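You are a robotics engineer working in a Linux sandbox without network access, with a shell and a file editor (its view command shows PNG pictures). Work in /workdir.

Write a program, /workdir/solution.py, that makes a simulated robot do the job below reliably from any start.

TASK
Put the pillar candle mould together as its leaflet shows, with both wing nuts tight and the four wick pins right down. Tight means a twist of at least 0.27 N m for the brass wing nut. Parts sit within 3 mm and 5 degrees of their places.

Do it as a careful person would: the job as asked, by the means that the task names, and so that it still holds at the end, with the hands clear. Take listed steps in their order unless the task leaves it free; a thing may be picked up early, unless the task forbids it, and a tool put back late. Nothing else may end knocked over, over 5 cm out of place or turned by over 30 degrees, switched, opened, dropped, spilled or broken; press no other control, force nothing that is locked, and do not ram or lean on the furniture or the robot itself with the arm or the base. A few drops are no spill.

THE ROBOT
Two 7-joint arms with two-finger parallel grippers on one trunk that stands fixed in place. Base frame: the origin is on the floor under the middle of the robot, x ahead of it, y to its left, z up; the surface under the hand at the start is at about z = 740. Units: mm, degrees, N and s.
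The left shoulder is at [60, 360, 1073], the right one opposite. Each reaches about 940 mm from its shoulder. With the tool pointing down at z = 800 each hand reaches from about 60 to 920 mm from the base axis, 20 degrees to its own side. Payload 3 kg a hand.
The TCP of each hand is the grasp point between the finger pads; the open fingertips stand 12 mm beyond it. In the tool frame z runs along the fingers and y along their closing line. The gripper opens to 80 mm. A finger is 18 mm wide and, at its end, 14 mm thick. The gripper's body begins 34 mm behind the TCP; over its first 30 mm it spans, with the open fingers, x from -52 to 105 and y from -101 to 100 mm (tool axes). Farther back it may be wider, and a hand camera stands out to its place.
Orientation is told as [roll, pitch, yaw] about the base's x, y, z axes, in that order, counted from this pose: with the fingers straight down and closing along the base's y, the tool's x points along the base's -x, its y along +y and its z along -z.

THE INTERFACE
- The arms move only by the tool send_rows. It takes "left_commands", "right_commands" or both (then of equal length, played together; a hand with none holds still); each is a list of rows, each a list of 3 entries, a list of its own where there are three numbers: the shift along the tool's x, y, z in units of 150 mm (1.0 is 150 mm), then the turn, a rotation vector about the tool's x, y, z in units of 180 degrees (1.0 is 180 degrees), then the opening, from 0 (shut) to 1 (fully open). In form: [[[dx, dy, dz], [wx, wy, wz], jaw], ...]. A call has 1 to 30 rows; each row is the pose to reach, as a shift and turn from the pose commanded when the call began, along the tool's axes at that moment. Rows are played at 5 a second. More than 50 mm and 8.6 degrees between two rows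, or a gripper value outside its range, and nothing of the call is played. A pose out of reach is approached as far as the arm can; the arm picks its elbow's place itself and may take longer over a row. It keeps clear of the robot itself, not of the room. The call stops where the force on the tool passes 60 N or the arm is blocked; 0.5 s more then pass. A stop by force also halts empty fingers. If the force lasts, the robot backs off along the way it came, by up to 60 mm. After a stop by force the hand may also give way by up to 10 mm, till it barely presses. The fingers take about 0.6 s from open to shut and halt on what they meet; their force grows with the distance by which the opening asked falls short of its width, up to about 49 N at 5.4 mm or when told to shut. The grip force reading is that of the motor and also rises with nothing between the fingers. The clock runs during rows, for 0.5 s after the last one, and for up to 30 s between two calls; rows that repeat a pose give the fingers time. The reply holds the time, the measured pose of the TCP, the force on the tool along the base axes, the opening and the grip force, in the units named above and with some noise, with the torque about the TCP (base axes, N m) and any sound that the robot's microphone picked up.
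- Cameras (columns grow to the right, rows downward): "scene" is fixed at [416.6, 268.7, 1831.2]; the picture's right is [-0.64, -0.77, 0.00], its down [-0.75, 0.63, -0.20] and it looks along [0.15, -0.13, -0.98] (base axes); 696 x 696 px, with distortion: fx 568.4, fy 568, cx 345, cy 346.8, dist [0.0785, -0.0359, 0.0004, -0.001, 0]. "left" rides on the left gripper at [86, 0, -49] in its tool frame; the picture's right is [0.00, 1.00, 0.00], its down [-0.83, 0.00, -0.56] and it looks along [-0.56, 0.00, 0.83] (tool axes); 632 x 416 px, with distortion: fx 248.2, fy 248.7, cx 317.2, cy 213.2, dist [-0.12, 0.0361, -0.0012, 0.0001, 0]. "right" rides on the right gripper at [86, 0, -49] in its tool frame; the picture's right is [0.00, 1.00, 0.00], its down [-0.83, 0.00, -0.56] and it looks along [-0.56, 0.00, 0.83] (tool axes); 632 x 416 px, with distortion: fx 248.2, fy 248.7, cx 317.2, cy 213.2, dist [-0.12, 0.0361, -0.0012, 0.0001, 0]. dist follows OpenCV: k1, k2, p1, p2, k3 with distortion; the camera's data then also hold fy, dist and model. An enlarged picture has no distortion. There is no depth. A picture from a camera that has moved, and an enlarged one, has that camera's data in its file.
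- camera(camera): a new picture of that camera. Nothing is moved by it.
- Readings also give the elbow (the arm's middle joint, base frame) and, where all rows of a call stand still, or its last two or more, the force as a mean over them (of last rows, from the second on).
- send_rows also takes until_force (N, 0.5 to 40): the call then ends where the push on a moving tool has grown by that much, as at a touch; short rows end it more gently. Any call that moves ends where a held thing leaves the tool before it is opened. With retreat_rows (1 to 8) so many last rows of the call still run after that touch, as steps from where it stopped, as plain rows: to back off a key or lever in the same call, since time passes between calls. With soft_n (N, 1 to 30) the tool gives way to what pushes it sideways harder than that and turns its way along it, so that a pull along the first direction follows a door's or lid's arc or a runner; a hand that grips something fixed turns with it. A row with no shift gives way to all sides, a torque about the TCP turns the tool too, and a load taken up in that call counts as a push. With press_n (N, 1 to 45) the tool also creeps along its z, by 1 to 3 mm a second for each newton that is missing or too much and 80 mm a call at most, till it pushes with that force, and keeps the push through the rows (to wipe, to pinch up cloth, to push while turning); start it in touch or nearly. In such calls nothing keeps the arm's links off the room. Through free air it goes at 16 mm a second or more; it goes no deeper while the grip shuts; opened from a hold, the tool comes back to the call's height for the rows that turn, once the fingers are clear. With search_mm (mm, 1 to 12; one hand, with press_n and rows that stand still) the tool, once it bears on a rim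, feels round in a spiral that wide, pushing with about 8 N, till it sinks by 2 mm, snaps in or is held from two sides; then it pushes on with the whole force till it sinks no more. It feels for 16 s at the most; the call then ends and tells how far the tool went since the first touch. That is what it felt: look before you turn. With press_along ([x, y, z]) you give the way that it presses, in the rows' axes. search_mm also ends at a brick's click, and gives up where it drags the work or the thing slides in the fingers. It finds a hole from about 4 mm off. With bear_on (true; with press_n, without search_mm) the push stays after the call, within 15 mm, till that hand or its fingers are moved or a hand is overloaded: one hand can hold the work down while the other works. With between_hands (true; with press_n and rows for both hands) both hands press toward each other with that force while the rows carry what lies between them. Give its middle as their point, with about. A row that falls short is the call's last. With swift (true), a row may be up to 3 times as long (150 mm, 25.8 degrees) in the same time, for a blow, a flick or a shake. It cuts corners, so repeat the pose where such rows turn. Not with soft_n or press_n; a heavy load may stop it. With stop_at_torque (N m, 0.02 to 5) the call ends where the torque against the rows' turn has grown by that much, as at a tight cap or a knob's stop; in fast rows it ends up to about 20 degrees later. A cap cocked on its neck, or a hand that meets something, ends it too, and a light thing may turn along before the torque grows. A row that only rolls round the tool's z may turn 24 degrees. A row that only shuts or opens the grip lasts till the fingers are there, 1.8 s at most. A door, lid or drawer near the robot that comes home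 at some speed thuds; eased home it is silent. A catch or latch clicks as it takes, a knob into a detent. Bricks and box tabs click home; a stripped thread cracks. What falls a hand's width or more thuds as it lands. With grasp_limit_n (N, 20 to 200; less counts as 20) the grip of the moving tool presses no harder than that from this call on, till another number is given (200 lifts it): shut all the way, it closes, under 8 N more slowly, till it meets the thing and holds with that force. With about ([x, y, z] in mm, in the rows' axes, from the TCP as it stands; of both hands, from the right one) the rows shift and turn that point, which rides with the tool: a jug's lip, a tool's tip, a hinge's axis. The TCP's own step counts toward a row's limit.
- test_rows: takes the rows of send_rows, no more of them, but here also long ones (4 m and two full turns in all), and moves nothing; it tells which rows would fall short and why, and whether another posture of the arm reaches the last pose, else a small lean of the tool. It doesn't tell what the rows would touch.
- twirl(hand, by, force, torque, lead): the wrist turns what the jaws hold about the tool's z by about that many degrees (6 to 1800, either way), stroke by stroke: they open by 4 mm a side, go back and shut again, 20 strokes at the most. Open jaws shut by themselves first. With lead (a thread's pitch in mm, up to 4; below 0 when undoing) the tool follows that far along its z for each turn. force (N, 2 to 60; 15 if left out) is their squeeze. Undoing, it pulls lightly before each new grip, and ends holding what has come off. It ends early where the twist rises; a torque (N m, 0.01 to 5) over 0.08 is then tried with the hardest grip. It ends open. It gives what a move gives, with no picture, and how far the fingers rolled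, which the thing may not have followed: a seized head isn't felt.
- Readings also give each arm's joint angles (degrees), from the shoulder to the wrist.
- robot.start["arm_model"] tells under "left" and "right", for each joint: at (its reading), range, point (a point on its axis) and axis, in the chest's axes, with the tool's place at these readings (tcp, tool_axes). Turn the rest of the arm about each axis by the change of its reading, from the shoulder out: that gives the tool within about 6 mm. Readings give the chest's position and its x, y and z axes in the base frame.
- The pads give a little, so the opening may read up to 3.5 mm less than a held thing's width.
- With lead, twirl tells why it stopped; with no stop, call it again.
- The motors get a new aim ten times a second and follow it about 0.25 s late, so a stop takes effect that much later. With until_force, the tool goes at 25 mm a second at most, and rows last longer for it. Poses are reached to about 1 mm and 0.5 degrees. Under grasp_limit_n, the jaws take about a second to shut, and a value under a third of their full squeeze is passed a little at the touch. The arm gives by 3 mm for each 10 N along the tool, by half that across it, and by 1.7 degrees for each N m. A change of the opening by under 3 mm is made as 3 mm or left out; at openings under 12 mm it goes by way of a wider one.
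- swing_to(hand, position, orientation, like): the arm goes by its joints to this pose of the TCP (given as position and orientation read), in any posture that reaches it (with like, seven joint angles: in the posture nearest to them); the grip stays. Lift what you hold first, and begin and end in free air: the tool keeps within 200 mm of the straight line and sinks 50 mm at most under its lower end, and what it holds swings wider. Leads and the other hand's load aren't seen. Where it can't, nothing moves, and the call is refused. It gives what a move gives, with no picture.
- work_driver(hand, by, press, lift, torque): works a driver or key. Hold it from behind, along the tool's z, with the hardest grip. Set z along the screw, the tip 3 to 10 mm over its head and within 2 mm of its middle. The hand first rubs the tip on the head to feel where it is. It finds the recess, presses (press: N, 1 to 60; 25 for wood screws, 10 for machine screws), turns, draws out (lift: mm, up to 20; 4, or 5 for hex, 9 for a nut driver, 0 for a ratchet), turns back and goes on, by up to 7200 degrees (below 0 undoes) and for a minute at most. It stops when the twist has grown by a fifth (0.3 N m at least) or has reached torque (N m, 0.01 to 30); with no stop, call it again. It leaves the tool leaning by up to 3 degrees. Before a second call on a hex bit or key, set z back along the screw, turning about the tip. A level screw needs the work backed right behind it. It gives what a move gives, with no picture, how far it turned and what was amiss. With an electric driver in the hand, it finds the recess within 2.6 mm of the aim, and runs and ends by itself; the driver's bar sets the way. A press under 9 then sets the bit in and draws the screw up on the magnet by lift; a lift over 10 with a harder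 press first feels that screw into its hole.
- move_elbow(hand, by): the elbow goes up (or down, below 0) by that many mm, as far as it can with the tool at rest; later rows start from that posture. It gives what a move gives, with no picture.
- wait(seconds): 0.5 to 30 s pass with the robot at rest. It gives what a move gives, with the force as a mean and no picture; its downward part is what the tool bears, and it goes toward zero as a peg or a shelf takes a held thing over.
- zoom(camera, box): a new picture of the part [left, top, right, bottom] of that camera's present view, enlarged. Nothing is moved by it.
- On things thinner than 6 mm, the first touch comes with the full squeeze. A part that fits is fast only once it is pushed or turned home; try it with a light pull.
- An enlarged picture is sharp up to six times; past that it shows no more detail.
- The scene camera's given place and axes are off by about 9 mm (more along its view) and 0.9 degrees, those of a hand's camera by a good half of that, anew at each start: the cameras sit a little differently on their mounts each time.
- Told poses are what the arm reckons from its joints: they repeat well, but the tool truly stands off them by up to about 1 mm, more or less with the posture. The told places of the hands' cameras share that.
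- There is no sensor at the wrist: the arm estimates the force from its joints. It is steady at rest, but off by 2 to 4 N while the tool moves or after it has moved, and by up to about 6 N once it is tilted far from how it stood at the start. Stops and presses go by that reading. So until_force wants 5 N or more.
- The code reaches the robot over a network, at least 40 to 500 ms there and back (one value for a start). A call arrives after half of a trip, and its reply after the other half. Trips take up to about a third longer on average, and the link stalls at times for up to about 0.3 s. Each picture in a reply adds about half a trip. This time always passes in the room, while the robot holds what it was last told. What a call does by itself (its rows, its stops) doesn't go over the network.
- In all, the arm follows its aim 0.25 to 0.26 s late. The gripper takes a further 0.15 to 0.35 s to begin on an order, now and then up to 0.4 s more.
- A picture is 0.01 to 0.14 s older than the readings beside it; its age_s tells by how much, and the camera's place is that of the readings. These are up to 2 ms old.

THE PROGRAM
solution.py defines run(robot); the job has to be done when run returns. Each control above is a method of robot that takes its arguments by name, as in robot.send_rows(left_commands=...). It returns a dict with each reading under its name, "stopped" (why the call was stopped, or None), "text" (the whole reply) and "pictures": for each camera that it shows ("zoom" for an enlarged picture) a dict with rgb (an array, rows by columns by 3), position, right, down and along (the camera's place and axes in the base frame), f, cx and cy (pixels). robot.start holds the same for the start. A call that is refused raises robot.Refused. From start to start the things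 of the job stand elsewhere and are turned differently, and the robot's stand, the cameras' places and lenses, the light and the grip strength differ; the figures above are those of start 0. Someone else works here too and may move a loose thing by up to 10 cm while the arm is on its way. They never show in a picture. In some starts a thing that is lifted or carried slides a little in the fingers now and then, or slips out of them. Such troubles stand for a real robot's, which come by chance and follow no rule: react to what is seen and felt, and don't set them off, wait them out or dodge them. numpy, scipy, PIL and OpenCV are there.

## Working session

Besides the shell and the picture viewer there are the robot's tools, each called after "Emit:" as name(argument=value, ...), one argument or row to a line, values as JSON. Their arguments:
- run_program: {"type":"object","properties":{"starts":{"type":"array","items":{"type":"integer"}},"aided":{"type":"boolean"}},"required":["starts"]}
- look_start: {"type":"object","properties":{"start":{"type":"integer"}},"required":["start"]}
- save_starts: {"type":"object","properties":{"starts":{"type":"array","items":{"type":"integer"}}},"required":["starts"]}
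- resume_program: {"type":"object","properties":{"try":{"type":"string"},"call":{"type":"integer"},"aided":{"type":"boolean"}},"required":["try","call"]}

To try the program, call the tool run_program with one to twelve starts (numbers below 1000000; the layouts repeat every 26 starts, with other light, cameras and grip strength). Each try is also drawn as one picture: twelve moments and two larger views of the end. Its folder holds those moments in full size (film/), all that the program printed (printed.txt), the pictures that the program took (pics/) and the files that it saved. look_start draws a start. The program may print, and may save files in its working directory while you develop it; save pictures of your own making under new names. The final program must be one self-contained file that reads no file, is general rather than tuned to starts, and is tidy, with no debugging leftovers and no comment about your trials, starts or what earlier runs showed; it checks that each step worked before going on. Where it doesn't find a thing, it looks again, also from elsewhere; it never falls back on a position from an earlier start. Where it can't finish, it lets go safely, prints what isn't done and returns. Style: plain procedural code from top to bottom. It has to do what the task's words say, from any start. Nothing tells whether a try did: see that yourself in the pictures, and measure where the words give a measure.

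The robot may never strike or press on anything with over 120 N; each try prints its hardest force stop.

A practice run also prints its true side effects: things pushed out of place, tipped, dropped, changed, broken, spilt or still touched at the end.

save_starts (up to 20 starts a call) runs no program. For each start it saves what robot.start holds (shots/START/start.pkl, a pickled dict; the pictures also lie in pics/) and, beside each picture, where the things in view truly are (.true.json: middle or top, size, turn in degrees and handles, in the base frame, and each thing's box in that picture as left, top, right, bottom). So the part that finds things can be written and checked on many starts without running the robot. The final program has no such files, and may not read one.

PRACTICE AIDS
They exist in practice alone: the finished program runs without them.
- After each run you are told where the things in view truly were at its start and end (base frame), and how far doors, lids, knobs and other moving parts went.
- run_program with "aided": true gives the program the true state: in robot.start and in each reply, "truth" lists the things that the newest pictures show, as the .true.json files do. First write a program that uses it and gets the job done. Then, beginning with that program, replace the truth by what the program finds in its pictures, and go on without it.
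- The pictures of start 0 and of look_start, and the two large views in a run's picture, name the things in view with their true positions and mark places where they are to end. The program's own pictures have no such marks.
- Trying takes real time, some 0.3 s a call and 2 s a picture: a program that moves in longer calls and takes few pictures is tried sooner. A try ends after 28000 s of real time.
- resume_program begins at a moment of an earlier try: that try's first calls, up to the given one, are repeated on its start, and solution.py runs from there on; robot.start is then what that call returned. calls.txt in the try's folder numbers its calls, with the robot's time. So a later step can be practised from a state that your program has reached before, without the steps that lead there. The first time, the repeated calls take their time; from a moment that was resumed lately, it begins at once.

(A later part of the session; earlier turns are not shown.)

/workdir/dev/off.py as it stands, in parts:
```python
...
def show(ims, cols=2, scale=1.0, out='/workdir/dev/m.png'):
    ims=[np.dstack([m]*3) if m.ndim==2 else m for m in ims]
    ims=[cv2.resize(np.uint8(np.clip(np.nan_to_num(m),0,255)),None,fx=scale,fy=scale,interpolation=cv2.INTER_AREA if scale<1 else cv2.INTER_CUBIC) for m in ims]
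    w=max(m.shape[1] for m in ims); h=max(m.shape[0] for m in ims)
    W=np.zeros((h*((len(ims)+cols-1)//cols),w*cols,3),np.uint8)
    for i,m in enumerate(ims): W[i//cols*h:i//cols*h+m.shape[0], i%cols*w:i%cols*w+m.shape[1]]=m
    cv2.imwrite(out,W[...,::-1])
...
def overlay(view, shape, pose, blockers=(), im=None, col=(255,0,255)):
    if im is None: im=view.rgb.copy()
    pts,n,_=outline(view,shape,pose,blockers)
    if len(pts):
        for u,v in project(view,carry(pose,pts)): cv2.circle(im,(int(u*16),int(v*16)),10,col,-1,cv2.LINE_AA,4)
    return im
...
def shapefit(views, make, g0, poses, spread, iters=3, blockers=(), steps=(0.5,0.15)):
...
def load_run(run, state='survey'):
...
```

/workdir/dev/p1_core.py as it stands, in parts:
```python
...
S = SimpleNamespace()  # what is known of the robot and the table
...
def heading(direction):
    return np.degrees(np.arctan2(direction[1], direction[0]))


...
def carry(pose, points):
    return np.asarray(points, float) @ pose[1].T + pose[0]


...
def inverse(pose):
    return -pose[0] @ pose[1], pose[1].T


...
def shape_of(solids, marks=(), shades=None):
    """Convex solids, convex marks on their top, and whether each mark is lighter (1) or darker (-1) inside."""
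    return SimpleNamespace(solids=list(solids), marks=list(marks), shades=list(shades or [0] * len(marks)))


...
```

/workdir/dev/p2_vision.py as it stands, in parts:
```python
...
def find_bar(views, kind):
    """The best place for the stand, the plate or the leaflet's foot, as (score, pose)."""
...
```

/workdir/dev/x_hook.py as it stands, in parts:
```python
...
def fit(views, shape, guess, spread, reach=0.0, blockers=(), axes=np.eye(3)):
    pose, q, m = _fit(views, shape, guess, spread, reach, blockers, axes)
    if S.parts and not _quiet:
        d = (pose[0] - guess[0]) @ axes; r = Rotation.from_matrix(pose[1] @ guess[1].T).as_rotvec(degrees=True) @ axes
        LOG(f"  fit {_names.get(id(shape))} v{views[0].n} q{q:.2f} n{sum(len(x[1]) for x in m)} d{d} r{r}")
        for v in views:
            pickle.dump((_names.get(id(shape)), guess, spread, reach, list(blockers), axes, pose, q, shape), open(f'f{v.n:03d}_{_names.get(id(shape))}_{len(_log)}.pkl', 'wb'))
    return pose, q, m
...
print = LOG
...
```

View /workdir/dev/m.png

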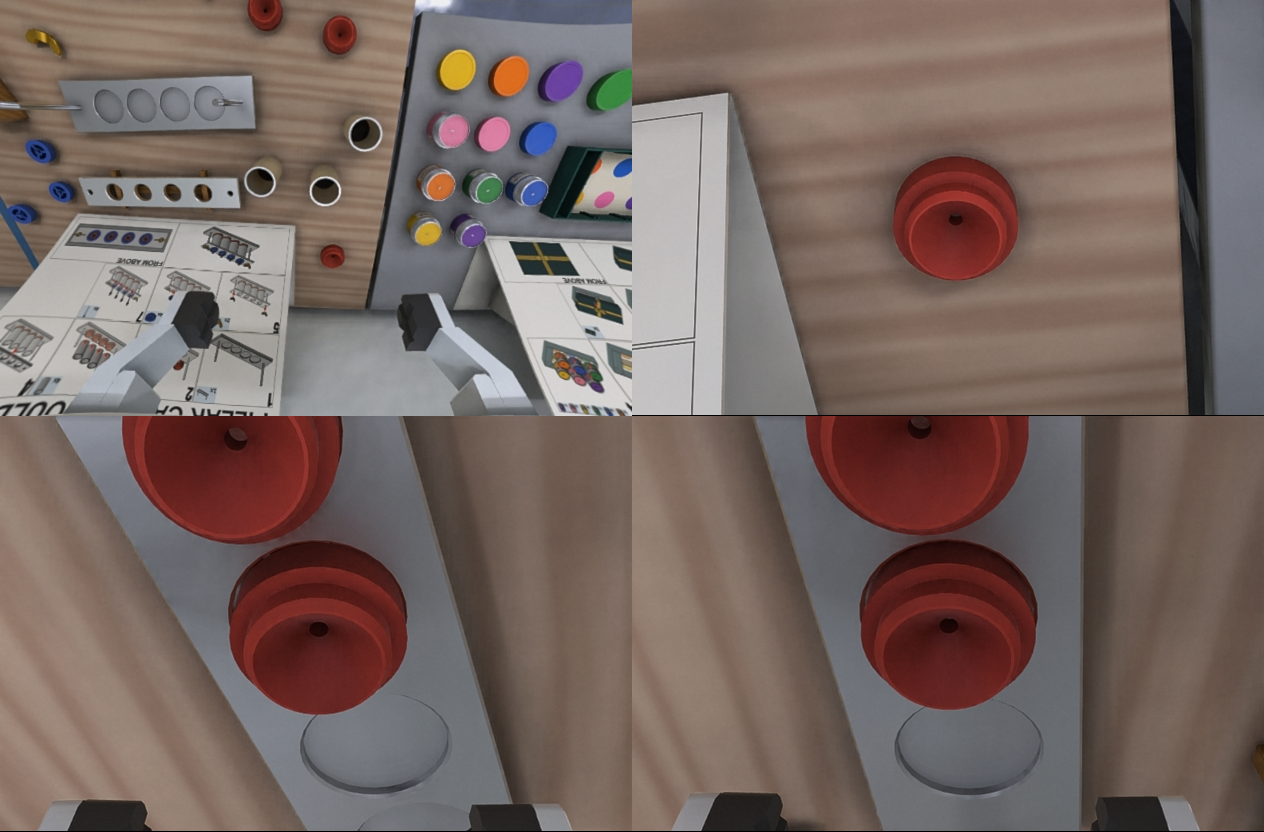

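```bash
cd /workdir && grep -E "^(pick|set_down)|until_force': 10" runs/036_start4/log.txt | sed 's/  */ /g' | cut -c1-100 | sed -n '7,11p;22,33p'; grep -B3 -A0 "^examine" runs/036_start4/log.txt | grep ' 3r' | sed 's/  */ /g' | cut -c1-130 | tail -3; cd dev; cat > t11.py <<'E'
exec(open('/workdir/dev/off.py').read())
ims=[]
for s in (1,2,4,10):
    V=load_run(f'036_start{s}','end'); vs=V(0,4)
    sc,pose=find_bar(vs,'leaflet')
    make=lambda g: shape_of([], [np.array([(x,y,z) for x in (-g[0],g[0]) for y,z in ((0,g[3]),(g[1],g[2]))])])
    g=[210,142,260,0]
    p,q,m=fit(vs,make(g),pose,(10,10,0.1,0.1,0.1,2),25)
    g2,ps=shapefit(vs,make,g,[p],(10,10,0.1,0.1,0.1,2),iters=2,steps=(3,1))
    print(s,sc,q,p[0]-pose[0],heading(p[1][:,0]),heading(pose[1][:,0]),g2,ps[0][0]-p[0], carry(inverse(S.bench),p[0]), heading(S.bench[1][:,0]), S.bench_width)
    if s in (1,4): ims+=[overlay(v,make(g2),ps[0]) for v in (vs[0],vs[2],vs[3])]
show(ims,2)
E
python3 t11.py
```

```text
pick plug@[525.54 438.95 745.8 ]
 l 5r e[ 0. 0.13 -0.22] p[525.2 441.4 764. ] a[-105.4 47.9 0. ] F[-0.2 0.8 2.9] Tz0.27 o59.8 g0.1 q[
set_down plug@[525.29 442.13 747.27]
pick plug@[620.44 339.91 745.8 ]
 l 5r e[ 0.2 -0.8 -0.14] p[620.7 339.2 764.2] a[-107. -0.2 0. ] F[-1.4 -0.3 -0.4] Tz0.02 o59.8 g0.1 
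pick nut@[597.65 159.11 753.62]
 l 5r e[ 0.2 -0.4 -0.09] p[583.3 153.3 761.4] a[-160.19 29.9 0.08] F[-2.4 0.4 0.3] Tz-0.03 o51.8 g0.
set_down nut@[597.28 158.37 753.2 ]
pick nut@[485.27 125.68 752.72]
 l 5r e[ 0.37 -0.12 -0.29] p[472.5 117.6 761.3] a[-149.38 35. 0.13] F[-1.8 2. 1.1] Tz0.07 o51.5 g0.1
set_down nut@[485.27 125.1 752.58]
pick nut@[485.31 125.64 753.19]
 l 5r e[ 0.03 -0.13 0.28] p[474.2 114. 761.6] a[-134.42 48.2 -0.04] F[-2.2 1.1 2.6] Tz0.11 o52.1 g0.
set_down nut@[484.57 124.15 750.51]
pick nut@[479.55 120.41 745.85]
 l 5r e[ 0.39 -0.14 0.28] p[480. 120.3 761.1] a[-119.4 0.1 0. ] F[0.4 0.8 2.1] Tz-0.06 o52.1 g0.1 q[
 l 7r e[-0.2 0.01 -0.5 ] p[703.3 189.5 870.2] a[65.5 0.1 0. ] F[-0.3 0. 1.4] Tz-0.17 o20.5 g0.0 q[ 9
 l 3r e[ 0.06 -0.2 0.17] p[473. 115.9 761.9] a[-149.81 30.1 -0.07] F[-1. -0.5 0.6] Tz0.08 o49.6 g0.1 q[ -6 34 38 135 -95 44 -37] E
 l 3r e[ 0.02 -0.04 0.02] p[474.2 114.4 762.7] a[-134.89 34.8 0.07] F[-3.9 -1. 0.4] Tz-0.02 o50.2 g0.1 q[ 0 35 37 131 -85 53 -28] 
 l 3r e[ 0.03 0.49 -0.5 ] p[483.6 124.9 763.1] a[-134.61 -30.1 0.07] F[-1.6 -0.1 1.8] Tz-0.19 o50.2 g0.0 q[-43 60 58 127 -39 41 -9
1 0.7889625430107117 0.704225352112676 [-2.87  2.99  0.04] -92.66241442954963 -92.0 [212. 142. 255.   4.] [-0.81 -0.75  0.03] [206.72 363.01   0.04] -3.0000000000000004 732
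2 0.7620371580123901 0.7944785276073619 [-5.99  0.65  0.05] -88.0672000440643 -88.0 [212. 146. 259.   3.] [-0.56 -1.05  0.05] [175.39 365.11   0.05] 1.5000000000000002 732
4 0.6472989916801453 0.78515625 [-4.48  1.56  0.03] -94.10303009602332 -94.0 [212. 146. 263.   4.] [-1.38 -1.14  0.02] [227.78 372.62   0.03] -3.5 732
10 0.7889625430107117 0.704225352112676 [-2.87  2.99  0.04] -92.66241442954963 -92.0 [212. 142. 255.   4.] [-0.81 -0.75  0.03] [206.72 363.01   0.04] -3.0000000000000004 732
```

View /workdir/dev/m.png

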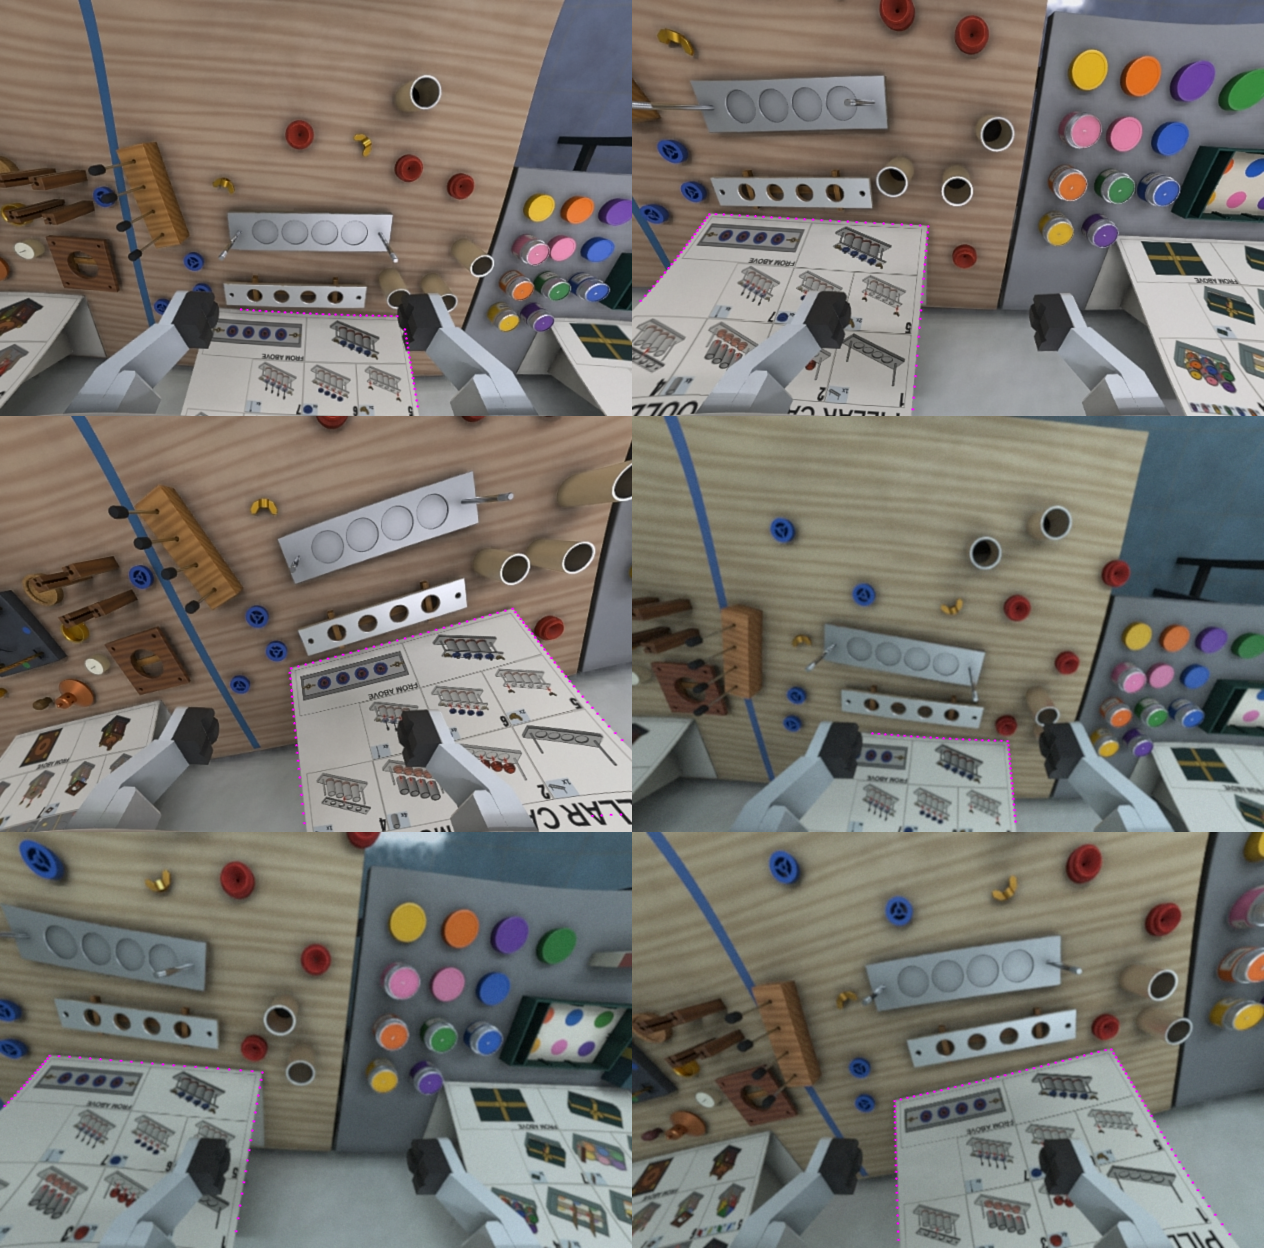

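```bash
cd /workdir/dev && ls -la && wc -l p*.py && cat mk.sh && cat p1_core.py
```

```text
total 8416
drwxr-xr-x 2 agent agent    4096 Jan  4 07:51 .
drwxr-xr-x 7 agent agent    4096 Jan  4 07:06 ..
-rw-r--r-- 1 agent agent 1085026 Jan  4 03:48 a.png
-rw-r--r-- 1 agent agent  991562 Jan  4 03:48 b.png
-rw-r--r-- 1 agent agent    4368 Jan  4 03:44 base.py
-rw-r--r-- 1 agent agent     272 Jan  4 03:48 cal0.npy
-rw-r--r-- 1 agent agent    1125 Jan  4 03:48 cal0.py
-rw-r--r-- 1 agent agent    3511 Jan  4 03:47 fit.py
-rw-r--r-- 1 agent agent     682 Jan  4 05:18 fv.py
-rw-r--r-- 1 agent agent  593105 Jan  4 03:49 guide.png
-rw-r--r-- 1 agent agent  525643 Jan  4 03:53 h0.png
-rw-r--r-- 1 agent agent  514617 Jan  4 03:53 h1.png
-rw-r--r-- 1 agent agent  514901 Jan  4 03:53 h2.png
-rw-r--r-- 1 agent agent     915 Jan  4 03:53 hand.py
-rwxr-xr-x 1 agent agent     210 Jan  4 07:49 lg.sh
-rwxr-xr-x 1 agent agent     363 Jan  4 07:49 ll.sh
-rw-r--r-- 1 agent agent 2311922 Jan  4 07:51 m.png
-rw-r--r-- 1 agent agent    2120 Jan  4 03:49 meas.py
-rwxr-xr-x 1 agent agent     192 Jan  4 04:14 mk.sh
-rw-r--r-- 1 agent agent     627 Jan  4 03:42 mont.py
-rw-r--r-- 1 agent agent    3729 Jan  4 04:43 off.py
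-rw-r--r-- 1 agent agent    6789 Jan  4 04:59 old_p6.py
-rw-r--r-- 1 agent agent   12049 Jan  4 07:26 p1_core.py
-rw-r--r-- 1 agent agent   10953 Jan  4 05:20 p2_vision.py
-rw-r--r-- 1 agent agent    2927 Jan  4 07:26 p3_find.py
-rw-r--r-- 1 agent agent    8474 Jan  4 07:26 p4_plan.py
-rw-r--r-- 1 agent agent    5930 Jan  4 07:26 p5_survey.py
-rw-r--r-- 1 agent agent   11333 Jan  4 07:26 p6_handle.py
-rw-r--r-- 1 agent agent   10143 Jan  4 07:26 p7_build.py
-rw-r--r-- 1 agent agent    5189 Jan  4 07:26 p8_main.py
-rw-r--r-- 1 agent agent  655191 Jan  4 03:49 plate.png
-rw-r--r-- 1 agent agent  586272 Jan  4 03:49 plug.png
-rw-r--r-- 1 agent agent     408 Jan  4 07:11 sub.py
-rw-r--r-- 1 agent agent     649 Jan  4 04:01 t1.py
-rw-r--r-- 1 agent agent     437 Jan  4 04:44 t10.py
-rw-r--r-- 1 agent agent     671 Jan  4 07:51 t11.py
-rw-r--r-- 1 agent agent    1493 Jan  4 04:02 t2.py
-rw-r--r-- 1 agent agent    1853 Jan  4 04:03 t3.py
-rw-r--r-- 1 agent agent    1002 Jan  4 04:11 t4.py
-rw-r--r-- 1 agent agent     129 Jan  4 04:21 t5.py
-rw-r--r-- 1 agent agent     178 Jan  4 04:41 t6.py
-rw-r--r-- 1 agent agent     971 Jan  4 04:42 t7.py
-rw-r--r-- 1 agent agent     595 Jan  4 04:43 t8.py
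-rw-r--r-- 1 agent agent     944 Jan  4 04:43 t9.py
-rw-r--r-- 1 agent agent  596919 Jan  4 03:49 tube.png
-rw-r--r-- 1 agent agent    3988 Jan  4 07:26 x_hook.py
-rw-r--r-- 1 agent agent     130 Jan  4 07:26 x_run.py
-rw-r--r-- 1 agent agent     508 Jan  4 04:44 x_run_plugs.py
-rw-r--r-- 1 agent agent     776 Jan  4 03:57 x_survey.py
  281 p1_core.py
  210 p2_vision.py
   56 p3_find.py
  169 p4_plan.py
  125 p5_survey.py
  241 p6_handle.py
  224 p7_build.py
  129 p8_main.py
 1435 total
#!/bin/sh
cd /workdir/dev; cat p[0-9]_*.py "$@" > ../solution.py; python3 -m pyflakes ../solution.py 2>/dev/null | head; python3 -c "import ast;ast.parse(open('/workdir/solution.py').read())"
"""Puts the pillar candle mould together: plugs, tubes, top plate, wing nuts, pin guides, wick pins.

Lengths are in mm and angles in degrees. A pose is a pair (position, rotation matrix) in the base
frame. The tool's attitude is (yaw, tilt, roll): a positive tilt lifts the hand's camera.
"""
from types import SimpleNamespace

import cv2
import numpy as np
from scipy.optimize import least_squares
from scipy.spatial.transform import Rotation

S = SimpleNamespace()  # what is known of the robot and the table

UP = np.array([0.0, 0.0, 1.0])
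SHOULDER = {"left": np.array([60.0, 360.0, 1073.0]), "right": np.array([60.0, -360.0, 1073.0])}
SIDE = {"left": 1, "right": -1}
PARK = {"left": np.array([380.0, 520.0, 1100.0]), "right": np.array([380.0, -520.0, 1100.0])}

SEATS = (-81.0, -27.0, 27.0, 81.0)  # along the stand, from its middle
RODS = (-128.0, 128.0)
STAND_TOP, ROD_TOP, PLATE_ON_REST = 16.0, 113.0, 20.0  # above the table
TUBE_HEIGHT, PLATE_THICK = 70.0, 8.0
PIN_LENGTH, PIN_IN_HOLDER, HOLDER_TOP = 116.0, 5.0, 40.0
THREAD_PITCH = 1.25
WING_PLAY = 39.0  # how far fingers set squarely between the wings of a nut turn before they touch
TIGHT = 0.42  # N m, with a margin for the error of the reading
TIP = 12.0  # from the TCP to the finger tips
GRIP_HEIGHT = {"plug": 18.5, "tube": 58.0, "plate": 13.0, "nut": 15.0, "guide": 19.5, "pin": 114.0}  # TCP over foot
WIDTH = {"plug": 46.0, "tube": 43.0, "plate": 28.0, "nut": 39.0, "guide": 37.5, "pin": 13.0}  # where they are gripped
FALLS_UPRIGHT = {"plug": 30, "tube": 6, "plate": 15, "nut": 21, "guide": 25}  # let go with less lean than this, a part stands up
KEYED = ("plate", "nut")  # these are gripped along their own x
PLACES = {"plug": SEATS, "tube": SEATS, "plate": (0.0,), "nut": RODS, "guide": SEATS, "pin": SEATS}  # the leaflet's order
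HOME = {"plug": 12.0, "tube": 25.0, "plate": 95.0, "nut": 103.0, "guide": 97.4, "pin": 13.0}  # foot over table, in place
ENTRY = {"plug": 4.0, "tube": 9.0, "plate": 18.0, "nut": 10.0, "guide": 6.0, "pin": 99.4}  # how far each part goes in
LATER = {"nut": 8.5, "pin": 22.0}  # these are let go so far short, then screwed or pressed home
HOST = {"tube": "plug", "nut": "plate", "guide": "plate", "pin": "guide"}
FALLEN_AT = {"plug": 23.0, "tube": 25.0, "nut": 6.0, "guide": 17.0, "pin": 7.0}
SEEN_AT = {"plug": 14.0, "tube": TUBE_HEIGHT, "nut": 9.0, "guide": 13.0, "pin": 113.0}  # heights of their tell-tales


class Trouble(Exception):
    """A step went wrong; the message says how."""


# ---------------------------------------------------------------- geometry

def vec(*values):
    return np.array(values, float)


def turn(axes, angles):
    return Rotation.from_euler(axes, angles, degrees=True).as_matrix()


def wrap(angle, period=360):
    return (angle + period / 2) % period - period / 2


def heading(direction):
    return np.degrees(np.arctan2(direction[1], direction[0]))


def length(v):
    return np.linalg.norm(v, axis=-1)


def frame(attitude):
    return turn("z", attitude[0]) @ np.diag([-1.0, 1.0, -1.0]) @ turn("YX", attitude[1:])


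def carry(pose, points):
    return np.asarray(points, float) @ pose[1].T + pose[0]


def chain(first, second):
    return carry(first, second[0]), first[1] @ second[1]


def inverse(pose):
    return -pose[0] @ pose[1], pose[1].T


def upright(position, yaw=0.0):
    return np.array(position, float), turn("z", yaw)


def lean(pose):
    return np.degrees(np.arccos(np.clip(pose[1][2, 2], -1, 1)))


def ring(radius, z, x=0.0):
    a = np.radians(np.arange(0, 360, 6))
    return np.column_stack([x + radius * np.cos(a), radius * np.sin(a), np.full(len(a), z)])


def drum(radius, low, high, x=0.0):
    return np.vstack([ring(radius, low, x), ring(radius, high, x)])


def block(xs, ys, zs):
    return np.array([(x, y, z) for x in xs for y in ys for z in zs], float)


def wing(side):
    rim = [(7.3, 1.4), (13.9, 4.1), (19.8, 14.0), (17.7, 20.7), (12.1, 19.7), (7.5, 11.7)]
    return np.array([(side * x, y, z) for x, z in rim for y in (-1.8, 1.8)])


def shape_of(solids, marks=(), shades=None):
    """Convex solids, convex marks on their top, and whether each mark is lighter (1) or darker (-1) inside."""
    return SimpleNamespace(solids=list(solids), marks=list(marks), shades=list(shades or [0] * len(marks)))


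SHAPES = {  # each has its origin under its middle
    "plug": shape_of([drum(23, 1, 13), np.vstack([drum(18.7, 13, 19.5), ring(16.4, 22)])], [ring(16.2, 22)]),
    "tube": shape_of([drum(21.8, 0, 70)], [ring(21.8, 70), ring(19.1, 69.2)], [1, -1]),
    "guide": shape_of([drum(19.1, 6, 15.1), drum(14.5, 1, 6)], [ring(19.1, 15.1), ring(11.9, 14.5), ring(6, 15.1)]),
    "pin": shape_of([np.vstack([drum(6.85, 101, 114.3), drum(5.8, 99.4, PIN_LENGTH)]), drum(1.85, 3, 99)]),
    "nut": shape_of([drum(7.9, 0, 11), wing(1), wing(-1)]),
    "plate": shape_of([], [block((-142, 142), (-26, 26), (PLATE_THICK,))]
                      + [ring(15.5, PLATE_THICK, x) for x in SEATS]),
    "stand": shape_of([], [block((-147.8, 147.8), (-36.8, 36.8), (STAND_TOP,))]
                      + [ring(3, ROD_TOP, x) for x in RODS] + [ring(24.5, STAND_TOP, x) for x in SEATS]),
}


# ---------------------------------------------------------------- moving the arms

def reading(hand, name):
    return np.array(S.reply[hand + "_" + name], float)


def tool_pose(hand):
    return reading(hand, "position"), turn("xyz", reading(hand, "orientation")) @ frame((0, 0, 0))


def bearing(hand, position):
    return heading(position - SHOULDER[hand])


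def tool_attitude(hand):
    """The measured attitude, with the yaw unwrapped as the wrist joint has it."""
    position, axes = tool_pose(hand)
    rough = bearing(hand, position) + SIDE[hand] * reading(hand, "joint angles")[6]
    yaw = rough + wrap(heading(axes[:, 1]) - 90 - rough)
    tilt, roll, rest = Rotation.from_matrix(frame((yaw, 0, 0)).T @ axes).as_euler("YXZ", degrees=True)
    return vec(yaw - rest, tilt, roll)


def resync(hand):
    S.at[hand], S.att[hand] = reading(hand, "position"), tool_attitude(hand)


def send(hand, rows, **options):
    S.reply = S.robot.send_rows(**{hand + "_commands": rows}, **options)
    return S.reply["stopped"]


def row(shift, rotation, opening):
    return [(np.asarray(shift) / 150).tolist(), (np.asarray(rotation) / 180).tolist(), float(opening) / 80]


def move(hand, position=None, attitude=None, step=45.0, swing=8.0, rest=1, **options):
    """Goes straight to a pose. Returns why the arm stopped early, or None."""
    goal = S.at[hand] if position is None else np.array(position, float)
    end = S.att[hand] if attitude is None else np.array(attitude, float)
    while True:
        start, begin = S.at[hand], S.att[hand]
        axes = frame(begin)
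        count = int(max(1, np.ceil(length(goal - start) / step), np.ceil(length(end - begin) / swing)))
        rows = []
        for k in range(1, min(count, 20) + 1):
            S.at[hand], S.att[hand] = start + (goal - start) * k / count, begin + (end - begin) * k / count
            rotation = Rotation.from_matrix(axes.T @ frame(S.att[hand])).as_rotvec(degrees=True)
            rows.append(row((S.at[hand] - start) @ axes, rotation, S.jaw[hand]))
        stopped = send(hand, rows + rows[-1:] * rest, **options)
        off, askew = reading(hand, "position") - S.at[hand], tool_attitude(hand) - S.att[hand]
        free = reading(hand, "contact_force")[2] < 5
        if stopped or free and (length(off) > 2.5 or length(askew) > 1.5):
            resync(hand)
        elif free:
            S.at[hand], S.att[hand] = S.at[hand] + 0.4 * off, S.att[hand] + 0.4 * askew
        if not stopped and length(off) > 12:
            stopped = "fell short"
        if stopped or count <= 20:
            return stopped


def set_jaws(hand, opening, **options):
    S.jaw[hand] = opening
    send(hand, [row((0, 0, 0), (0, 0, 0), opening)] * 3, **options)
    return float(reading(hand, "opening"))


def pause(seconds=0.5):
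    S.reply = S.robot.wait(seconds=seconds)


# ---------------------------------------------------------------- pictures

def camera_pose(picture):
    axes = np.column_stack([picture["right"], picture["down"], picture["along"]])
    return np.array(picture["position"], float), Rotation.from_matrix(axes).as_matrix()


def nudged(pose, change):
    return chain(pose, (change[:3], Rotation.from_rotvec(change[3:], degrees=True).as_matrix()))


def project(view, points, eye=None):
    x, y, z = carry(inverse(eye or view.eye), np.atleast_2d(points)).T
    x, y = x / np.maximum(z, 5), y / np.maximum(z, 5)
    k1, k2, p1, p2, k3 = view.lens.get("dist", np.zeros(5))
    r2 = np.minimum(x * x + y * y, 9)
    gain = 1 + r2 * (k1 + r2 * (k2 + r2 * k3))
    u = x * gain + 2 * p1 * x * y + p2 * (r2 + 2 * x * x)
    v = y * gain + 2 * p2 * x * y + p1 * (r2 + 2 * y * y)
    lens = view.lens
    return np.column_stack([lens["f"] * u + lens["cx"], lens.get("fy", lens["f"]) * v + lens["cy"]])


def fingers(opening):
    pieces = [block((-22, 22), np.linspace(-100, 100, 9), (-36, -60))]
    for side in (-1, 1):
        def across(*offsets):
            return [side * (opening / 2 + offset) for offset in offsets]
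        pieces.append(block((-9, 9), across(0, 14), (-6, TIP)))
        pieces.append(np.vstack([block((-9, 9), across(7, 14), (-6,)), block((-11, 11), across(8, 26), (-25, -35))]))
    return pieces


def cover(view, pieces, grow):
    """The mask of the pixels that these convex pieces cover, grown by some pixels."""
    mask = np.zeros(view.rgb.shape[:2], np.uint8)
    for piece in pieces:
        cv2.fillConvexPoly(mask, cv2.convexHull(np.int32(project(view, piece).clip(-5000, 5000).round())), 1)
    kernel = np.ones((2 * abs(grow) + 1,) * 2, np.uint8)
    return (cv2.dilate if grow > 0 else cv2.erode)(mask, kernel) > 0


def look(hand, points=None, margin=0.0):
    """A picture from a hand's camera, enlarged to the points and a margin round them if given."""
    if points is None:
        picture = S.robot.camera(camera=hand)["pictures"][hand]
    else:
        eye = nudged(chain(tool_pose(hand), S.mount[hand]), S.mount_error[hand])
        pixels = project(SimpleNamespace(eye=eye, lens=S.lens[hand]), points)
        size = vec(*S.lens[hand]["rgb"].shape[1::-1])
        scale = S.lens[hand]["f"] / length(np.atleast_2d(points) - eye[0]).min()
        low, high = (pixels.min(0) - margin * scale).clip(0, size), (pixels.max(0) + margin * scale).clip(0, size)
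        half = size / 2 * np.clip(max(*(high - low) / size, scale / 4.5), 0.2, 0.98)
        middle = ((low + high) / 2).clip(half, size - half)
        box = [int(round(v)) for v in np.r_[middle - half, middle + half]]
        picture = S.robot.zoom(camera=hand, box=box)["pictures"]["zoom"]
    told = camera_pose(picture)
    view = SimpleNamespace(hand=hand, lens=picture, rgb=picture["rgb"], told=told,
                           eye=nudged(told, S.mount_error[hand]), tool=chain(told, inverse(S.mount[hand])))
    view.soft = cv2.GaussianBlur(np.float32(view.rgb), (0, 0), 0.8)
    own = [carry(view.tool, piece) for piece in fingers(reading(hand, "opening"))]
    view.hidden = cover(view, own, int(picture["f"] / (90 if hand in S.calibrated else 25)))
    return view


def aim(hand, target, distance, attitude):
    """Where the tool has to be for its camera to face the target from that distance."""
    eye, axes = S.mount[hand]
    return target - frame(attitude) @ (eye + distance * (axes[:, 2] - 0.1 * axes[:, 1]))


def begin(robot):
    S.robot, S.reply, S.table = robot, robot.start, 740.0
    S.at, S.att, S.jaw, S.lens, S.mount, S.mount_error, S.wood = ({} for _ in range(7))
    S.calibrated, S.parts, S.scenery = set(), [], []
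    S.setbacks, S.dice = 0, np.random.default_rng(0)  # after setbacks other ways get a chance
    for hand in SIDE:
        resync(hand)
        S.jaw[hand] = 80.0
        S.lens[hand] = robot.start["pictures"][hand]
        S.mount[hand] = chain(inverse(tool_pose(hand)), camera_pose(S.lens[hand]))
        S.mount_error[hand] = np.zeros(6)
```

```bash
cd /workdir/dev && cat p2_vision.py p3_find.py
```

```text
# ---------------------------------------------------------------- fitting shapes to pictures

def outline(view, shape, pose, blockers):
    """Points on the shape's visible edges, in its own frame, their outward normals in the picture and shades."""
    hidden = view.hidden | cover(view, blockers, 3)
    inner = cover(view, [carry(pose, solid) for solid in shape.solids], -2)
    inner |= cover(view, [carry(pose, mark) for mark in shape.marks], 1)
    points, normals, shades = [], [], []
    for piece, shade in zip(shape.solids + shape.marks, [None] * len(shape.solids) + shape.shades):
        corners = project(view, carry(pose, piece)).clip(-5000, 5000)
        order = cv2.convexHull(np.float32(corners), returnPoints=False).ravel()
        order = np.r_[order, order[0]]
        way = np.r_[0, np.cumsum(length(np.diff(corners[order], axis=0)))]
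        stops = np.linspace(0, way[-1], int(np.clip(way[-1] / 6, 14, 140)), endpoint=False) + 1
        here, ahead = (np.column_stack([np.interp(stops + d, way, c) for c in piece[order].T]) for d in (0, 0.5))
        pixels = project(view, carry(pose, here))
        along = project(view, carry(pose, ahead)) - pixels
        keep = (pixels > 4).all(1) & (pixels < vec(*hidden.shape[::-1]) - 5).all(1) & (length(along) > 1e-6)
        u, v = np.int32(pixels[keep].round()).T
        keep[keep] = ~(hidden[v, u] | (inner[v, u] & (shade is None)))
        points.append(here[keep])
        normals.append(along[keep, ::-1] * (1, -1) / length(along[keep])[:, None])
        shades.append(np.full(keep.sum(), shade or 0))
    return np.vstack(points), np.vstack(normals), np.concatenate(shades)


def sample(image, pixels):
    pixels = np.float32(pixels)
    return cv2.remap(image, pixels[..., 0], pixels[..., 1], cv2.INTER_LINEAR, borderMode=cv2.BORDER_REPLICATE)


def contrast(image, pixels, normals, shades):
    """The strength of an edge across these normals, relative to the brightness there."""
    outside, inside = sample(image, pixels + 0.7 * normals), sample(image, pixels - 0.7 * normals)
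    step = inside - outside
    return length(step) / (length(inside + outside) / 2 + 60) * np.where(step[..., 2] * shades >= 0, 1, 0.4)


def best_shift(view, pixels, normals, shades, reach):
    """The shift of an outline, within reach, that lays it best on the picture's edges, and how well it does."""
    step = max(reach / 16, 1.0)
    image = cv2.GaussianBlur(view.soft, (0, 0), 0.6 * step)
    shifts = np.mgrid[-16:17, -16:17].reshape(2, -1).T * step
    shifts = shifts[length(shifts) <= reach]
    votes = np.sqrt(contrast(image, pixels + shifts[:, None], normals * step, shades)).mean(1)
    votes *= 1 - 0.08 * (length(shifts) / reach) ** 2
    return shifts[votes.argmax()], votes.max()


def scale_at(view, points):
    """Pixels to the millimetre."""
    return view.lens["f"] / abs((points.mean(0) - view.eye[0]).dot(view.eye[1][:, 2]))


def nearest_edges(view, pixels, normals, shades, reach):
    """Where the picture has an edge across each outline point, and whether it has one."""
    steps = np.arange(-reach - 0.5, reach + 0.6, 0.5)
    line = pixels[:, None] + steps[:, None] * normals[:, None]
    along = (normals[:, ::-1] * (1, -1))[:, None]
    strength = sum(contrast(view.soft, line + k * along, normals[:, None], shades[:, None]) for k in (-1.5, 0, 1.5)) / 3
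    before, middle, after = strength[:, :-2], strength[:, 1:-1], strength[:, 2:]
    peaks = middle * (middle >= before) * (middle > after) * np.exp(-0.7 * (steps[1:-1] / reach) ** 2)
    best = np.arange(len(pixels)), peaks.argmax(1)
    bend = np.minimum(before[best] - 2 * middle[best] + after[best], -1e-9)
    offset = steps[1:-1][best[1]] + np.clip(0.25 * (before[best] - after[best]) / bend, -0.5, 0.5)
    edges = pixels + offset[:, None] * normals
    lengthwise = contrast(view.soft, edges[:, None], along, 0)[:, 0]
    return edges, (peaks[best] > 0.016) & (lengthwise < 0.6 * middle[best])


def misfit(match, pose, eye=None):
    view, points, normals, edges = match
    return ((project(view, carry(pose, points), eye) - edges) * normals).sum(1)


def soften(errors, scale):
    return np.sign(errors) * scale * np.sqrt(np.log1p((errors / scale) ** 2))


def fit(views, shape, guess, spread, reach=0.0, blockers=(), axes=np.eye(3)):
    """Fits a shape's pose to the edges in some pictures.

    spread says how far the guess may be off along and about the axes, reach how far to search first.
    Returns the pose, the share of the outline that lies on edges, and the matched edges.
    """
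    def posed(change):
        change = change * spread
        return guess[0] + axes @ change[:3], Rotation.from_rotvec(axes @ change[3:], degrees=True).as_matrix() @ guess[1]

    change, spread = np.zeros(6), np.array(spread, float)
    for window in [0] * bool(reach) + [9, 6, 4, 2.5, 2.5]:
        matches, total = [], 0
        for view in views:
            points, normals, shades = outline(view, shape, posed(change), blockers)
            if len(points) < 10:
                continue
            pixels, total = project(view, carry(posed(change), points)), total + len(points)
            if window:
                edges, found = nearest_edges(view, pixels, normals, shades, window)
            else:
                shift, _ = best_shift(view, pixels, normals, shades, reach * scale_at(view, carry(guess, points)))
                edges, found = pixels + shift, slice(None)
            matches.append((view, points[found], normals[found], edges[found]))
        if total < 10:
            return guess, 0.0, []

        def errors(trial):
            misfits = np.concatenate([misfit(match, posed(trial)) for match in matches])
            return np.r_[soften(misfits, max(window / 4, 0.7) if window else 20) * np.sqrt(100 / total), trial]
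        change = least_squares(errors, change, method="lm", x_scale="jac", max_nfev=120).x
    pose = posed(change)
    return pose, sum((abs(misfit(match, pose)) < 1.5).sum() for match in matches) / total, matches


# ---------------------------------------------------------------- searching the table

CELL = 2.0
GRID = np.stack(np.meshgrid(np.arange(250, 1060, CELL), np.arange(-400, 760, CELL), indexing="ij"), -1)


def from_above(view, height):
    """The picture laid out on a level plane above the table, as log colours, and where it is seen."""
    points = np.dstack([GRID, np.full(GRID.shape[:2], S.table + height)])
    pixels = project(view, points.reshape(-1, 3)).reshape(GRID.shape)
    inside = (pixels > 1).all(2) & (pixels < vec(*view.hidden.shape[::-1]) - 2).all(2)
    inside &= (points - view.eye[0]) @ view.eye[1][:, 2] > 40
    steep = length(GRID - view.eye[0][:2]) < 1.25 * (view.eye[0][2] - S.table - height)
    return np.log(sample(view.soft, pixels) + 12), inside & steep & (sample(np.float32(view.hidden), pixels) == 0)


def hues(view, tone):
    """How much redder, bluer and brighter than the table top these log colours are."""
    r, g, b = np.moveaxis(tone - S.wood[view.hand], -1, 0)
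    return r - g, b - (r + g) / 2, (r + g + b) / 3


def ramp(values, low, high):
    return np.float32(np.clip((values - low) / (high - low), 0, 1))


def learn_wood(view):
    tone, seen = from_above(view, 0)
    S.wood[view.hand] = np.median(tone[seen & (GRID[..., 0] < 750) & (abs(GRID[..., 1] - 150) < 300)], axis=0)


def mosaic(views, height, cue):
    """The mean of a colour cue over the pictures that show each place, and where any does."""
    total, count = 0, 0
    for view in views:
        tone, seen = from_above(view, height)
        total, count = total + seen * cue(*hues(view, tone)), count + seen
    return total / np.maximum(count, 1), count > 0


def find_bar(views, kind):
    """The best place for the stand, the plate or the leaflet's foot, as (score, pose)."""
    half, top = {"stand": ((148, 37), STAND_TOP), "plate": ((142, 26), PLATE_ON_REST), "leaflet": ((210, 6), 5)}[kind]
    grey, seen = mosaic(views, top, lambda red, blue, bright: ramp(blue - red, 0.12, 0.28) * ramp(bright, -0.7, -0.4))
    grey = cv2.resize(np.float32(np.where(seen, grey, 0.4)), None, fx=0.5, fy=0.5, interpolation=cv2.INTER_AREA)
    best = 0.0, None
    for yaw in range(-180, 0, 2):
        u, v = (np.mgrid[-58:59, -58:59].transpose(1, 2, 0) * 2 * CELL @ turn("z", yaw)[:2, :2]).transpose(2, 0, 1)
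        u, beyond, v = abs(u), (v > 0) & (kind == "leaflet"), abs(v)
        body = (u < half[0]) & (v < half[1])
        holes = (np.hypot(np.minimum(abs(u - SEATS[2]), abs(u - SEATS[3])), v) < 13) & (kind == "plate")
        ends, sides = (u < half[0] + 16) & (v < half[1]) & ~body, (u < half[0]) & (v < half[1] + 14) & ~body
        parts = (body & ~holes, 1.0), (ends, -0.3), (sides & ~beyond, -0.7), (holes, -0.5)
        kernel = sum(weight * part / max(part.sum(), 1) for part, weight in parts)
        score = cv2.filter2D(grey, -1, np.float32(kernel))
        i, j = np.unravel_index(score.argmax(), score.shape)
        if score[i, j] > best[0]:
            base = S.table + (PLATE_ON_REST - PLATE_THICK) * (kind == "plate")
            best = float(score[i, j]), upright([*(GRID[2 * i, 2 * j] + CELL / 2), base], yaw)
    return best


def find_bench(views):
    """The work place: a pose on the tape with x along it, and the width from there to the table's edge."""
    tape, seen = mosaic(views, 0, lambda red, blue, bright: ramp(blue - red, 0.4, 0.7))
    wood, _ = mosaic(views, 0, lambda red, blue, bright: ramp(-abs(blue - red), -0.25, -0.15))

    def profile(cue, yaw):
        bins = np.int32((GRID[seen] - (650, 0)) @ turn("z", yaw)[:2, 1] / 4 + 200.5).clip(0, 449)
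        return np.bincount(bins, cue[seen], 450) / np.maximum(np.bincount(bins, minlength=450), 200)

    def stripes(yaw):
        across = np.convolve(profile(tape, yaw), np.ones(3) / 3, "same")
        return (across - np.maximum(np.roll(across, 5), np.roll(across, -5)))[:260]
    yaw = max(np.arange(-25, 25.1, 0.5), key=lambda angle: stripes(angle).max())
    middle = stripes(yaw).argmax()
    bare = profile(wood, yaw)[middle:]
    width = 4 * (np.convolve(bare, np.r_[-np.ones(10), np.ones(10)], "same")[125:].argmax() + 125)
    return upright(vec(650, 0, S.table) + turn("z", yaw)[:, 1] * 4 * (middle - 200), yaw), width


def rods(stand):
    return [carry(stand, drum(4, STAND_TOP, ROD_TOP - 9, x)) for x in RODS]


def solve_mount(hand, matches, stand, stand_spread):
    """Finds how a camera truly sits on its hand, from the stand's edges in several pictures."""
    def errors(x):
        pose = chain(stand, upright(x[6:9], x[9]))
        misfits = [soften(misfit(m, pose, nudged(m[0].told, x[:6])), 0.8) * np.sqrt(30 / len(m[1])) for m in matches]
        return np.r_[np.concatenate(misfits), x[:6] / vec(5, 5, 8, 0.6, 0.6, 0.6) / 2, x[6:] / stand_spread / 2]
    x = least_squares(errors, np.zeros(10), x_scale="jac").x
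    S.mount_error[hand] = x[:6]
    return chain(stand, upright(x[6:9], x[9]))


def average(image, inner, outer, sector=None):
    """The mean of a map over a ring round each cell, or over one eighth of that ring."""
    reach = int(outer / CELL) + 1
    x, y = np.mgrid[-reach:reach + 1, -reach:reach + 1] * CELL
    kernel = (np.hypot(x, y) >= inner) & (np.hypot(x, y) < outer)
    if sector is not None:
        kernel &= abs(wrap(heading((x, y)) - 45 * sector)) < 30
    return cv2.filter2D(np.float32(image), -1, np.float32(kernel / kernel.sum()))


def likeness(view, kind, floor, fallen):
    """A map of how much each place looks like a loose part of this kind, and where it can tell."""
    tone, seen = from_above(view, floor + (FALLEN_AT if fallen else SEEN_AT)[kind])
    red, blue, bright = hues(view, tone)
    if kind == "plug":
        cue = ramp(red, 0.35, 0.6) * ramp(-bright, 0.1, 0.4)
        score = average(cue, 0, 20) - average(cue, 31, 37)
    elif kind == "guide" and fallen:
        cue = ramp(blue - red, 0.6, 1.0)
        score = average(cue, 0, 15) - np.max([average(cue, 28, 34, k) for k in range(8)], axis=0)
    elif kind == "tube" and fallen:
        cue = ramp(blue - red, 0.12, 0.28) * ramp(bright, -0.7, -0.4)
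        score = average(cue, 0, 27) - average(cue, 46, 54)
    elif kind == "guide":
        cue = ramp(blue - red, 0.6, 1.0)
        score = np.sort([average(cue, 11, 18, k) for k in range(8)], axis=0)[1] - average(cue, 25, 31)
    elif kind == "tube":
        cue = bright + 0.7 * (blue - red)
        rims = [average(cue, 19, 22.5, k) - average(cue, 11, 16, k) for k in range(8)]
        score = ramp(np.min(rims, axis=0), 0.1, 0.8) * ramp(-average(bright, 0, 14), 0.3, 0.7)
        score *= ramp(-average(red, 0, 14), -0.3, -0.15)
    elif kind == "nut":
        cue = ramp(-blue - 0.5 * red.clip(0), 0.12, 0.35) * ramp(-red, -0.45, -0.3)
        score = 2.2 * (average(cue, 0, 17) - 1.5 * average(cue, 26, 34))
    else:
        cue = ramp(-bright, 0.8, 1.2) * ramp(-abs(red + 0.15), -0.4, -0.25)
        score = average(cue, 0, 6) - average(cue, 13, 18)
    return score.clip(0, 1), average(seen, 0, 14 if kind == "pin" else 26) > 0.99


def spot(views, kind, floor=0, fallen=False):
    """The places that look like a part of this kind in these pictures, as (score, xy), best first."""
    scores, seen = np.swapaxes([likeness(view, kind, floor, fallen) for view in views], 0, 1)
    score = (scores * seen).sum(0) / np.maximum(seen.sum(0), min(len(views), 1.5))
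    across = (GRID - S.bench[0][:2]) @ S.bench[1][:2, 1]
    score[(across < -60) | (across > S.bench_width)] = 0
    found = []
    while score.max() > 0.15 and len(found) < 12:
        best = np.unravel_index(score.argmax(), score.shape)
        apart = length(GRID - GRID[best])
        weights = (score - 0.7 * score[best]).clip(0) * (apart < 14)
        found.append((float(score[best]), np.tensordot(weights, GRID, 2) / weights.sum()))
        score[apart < 30] = 0
    return found
```

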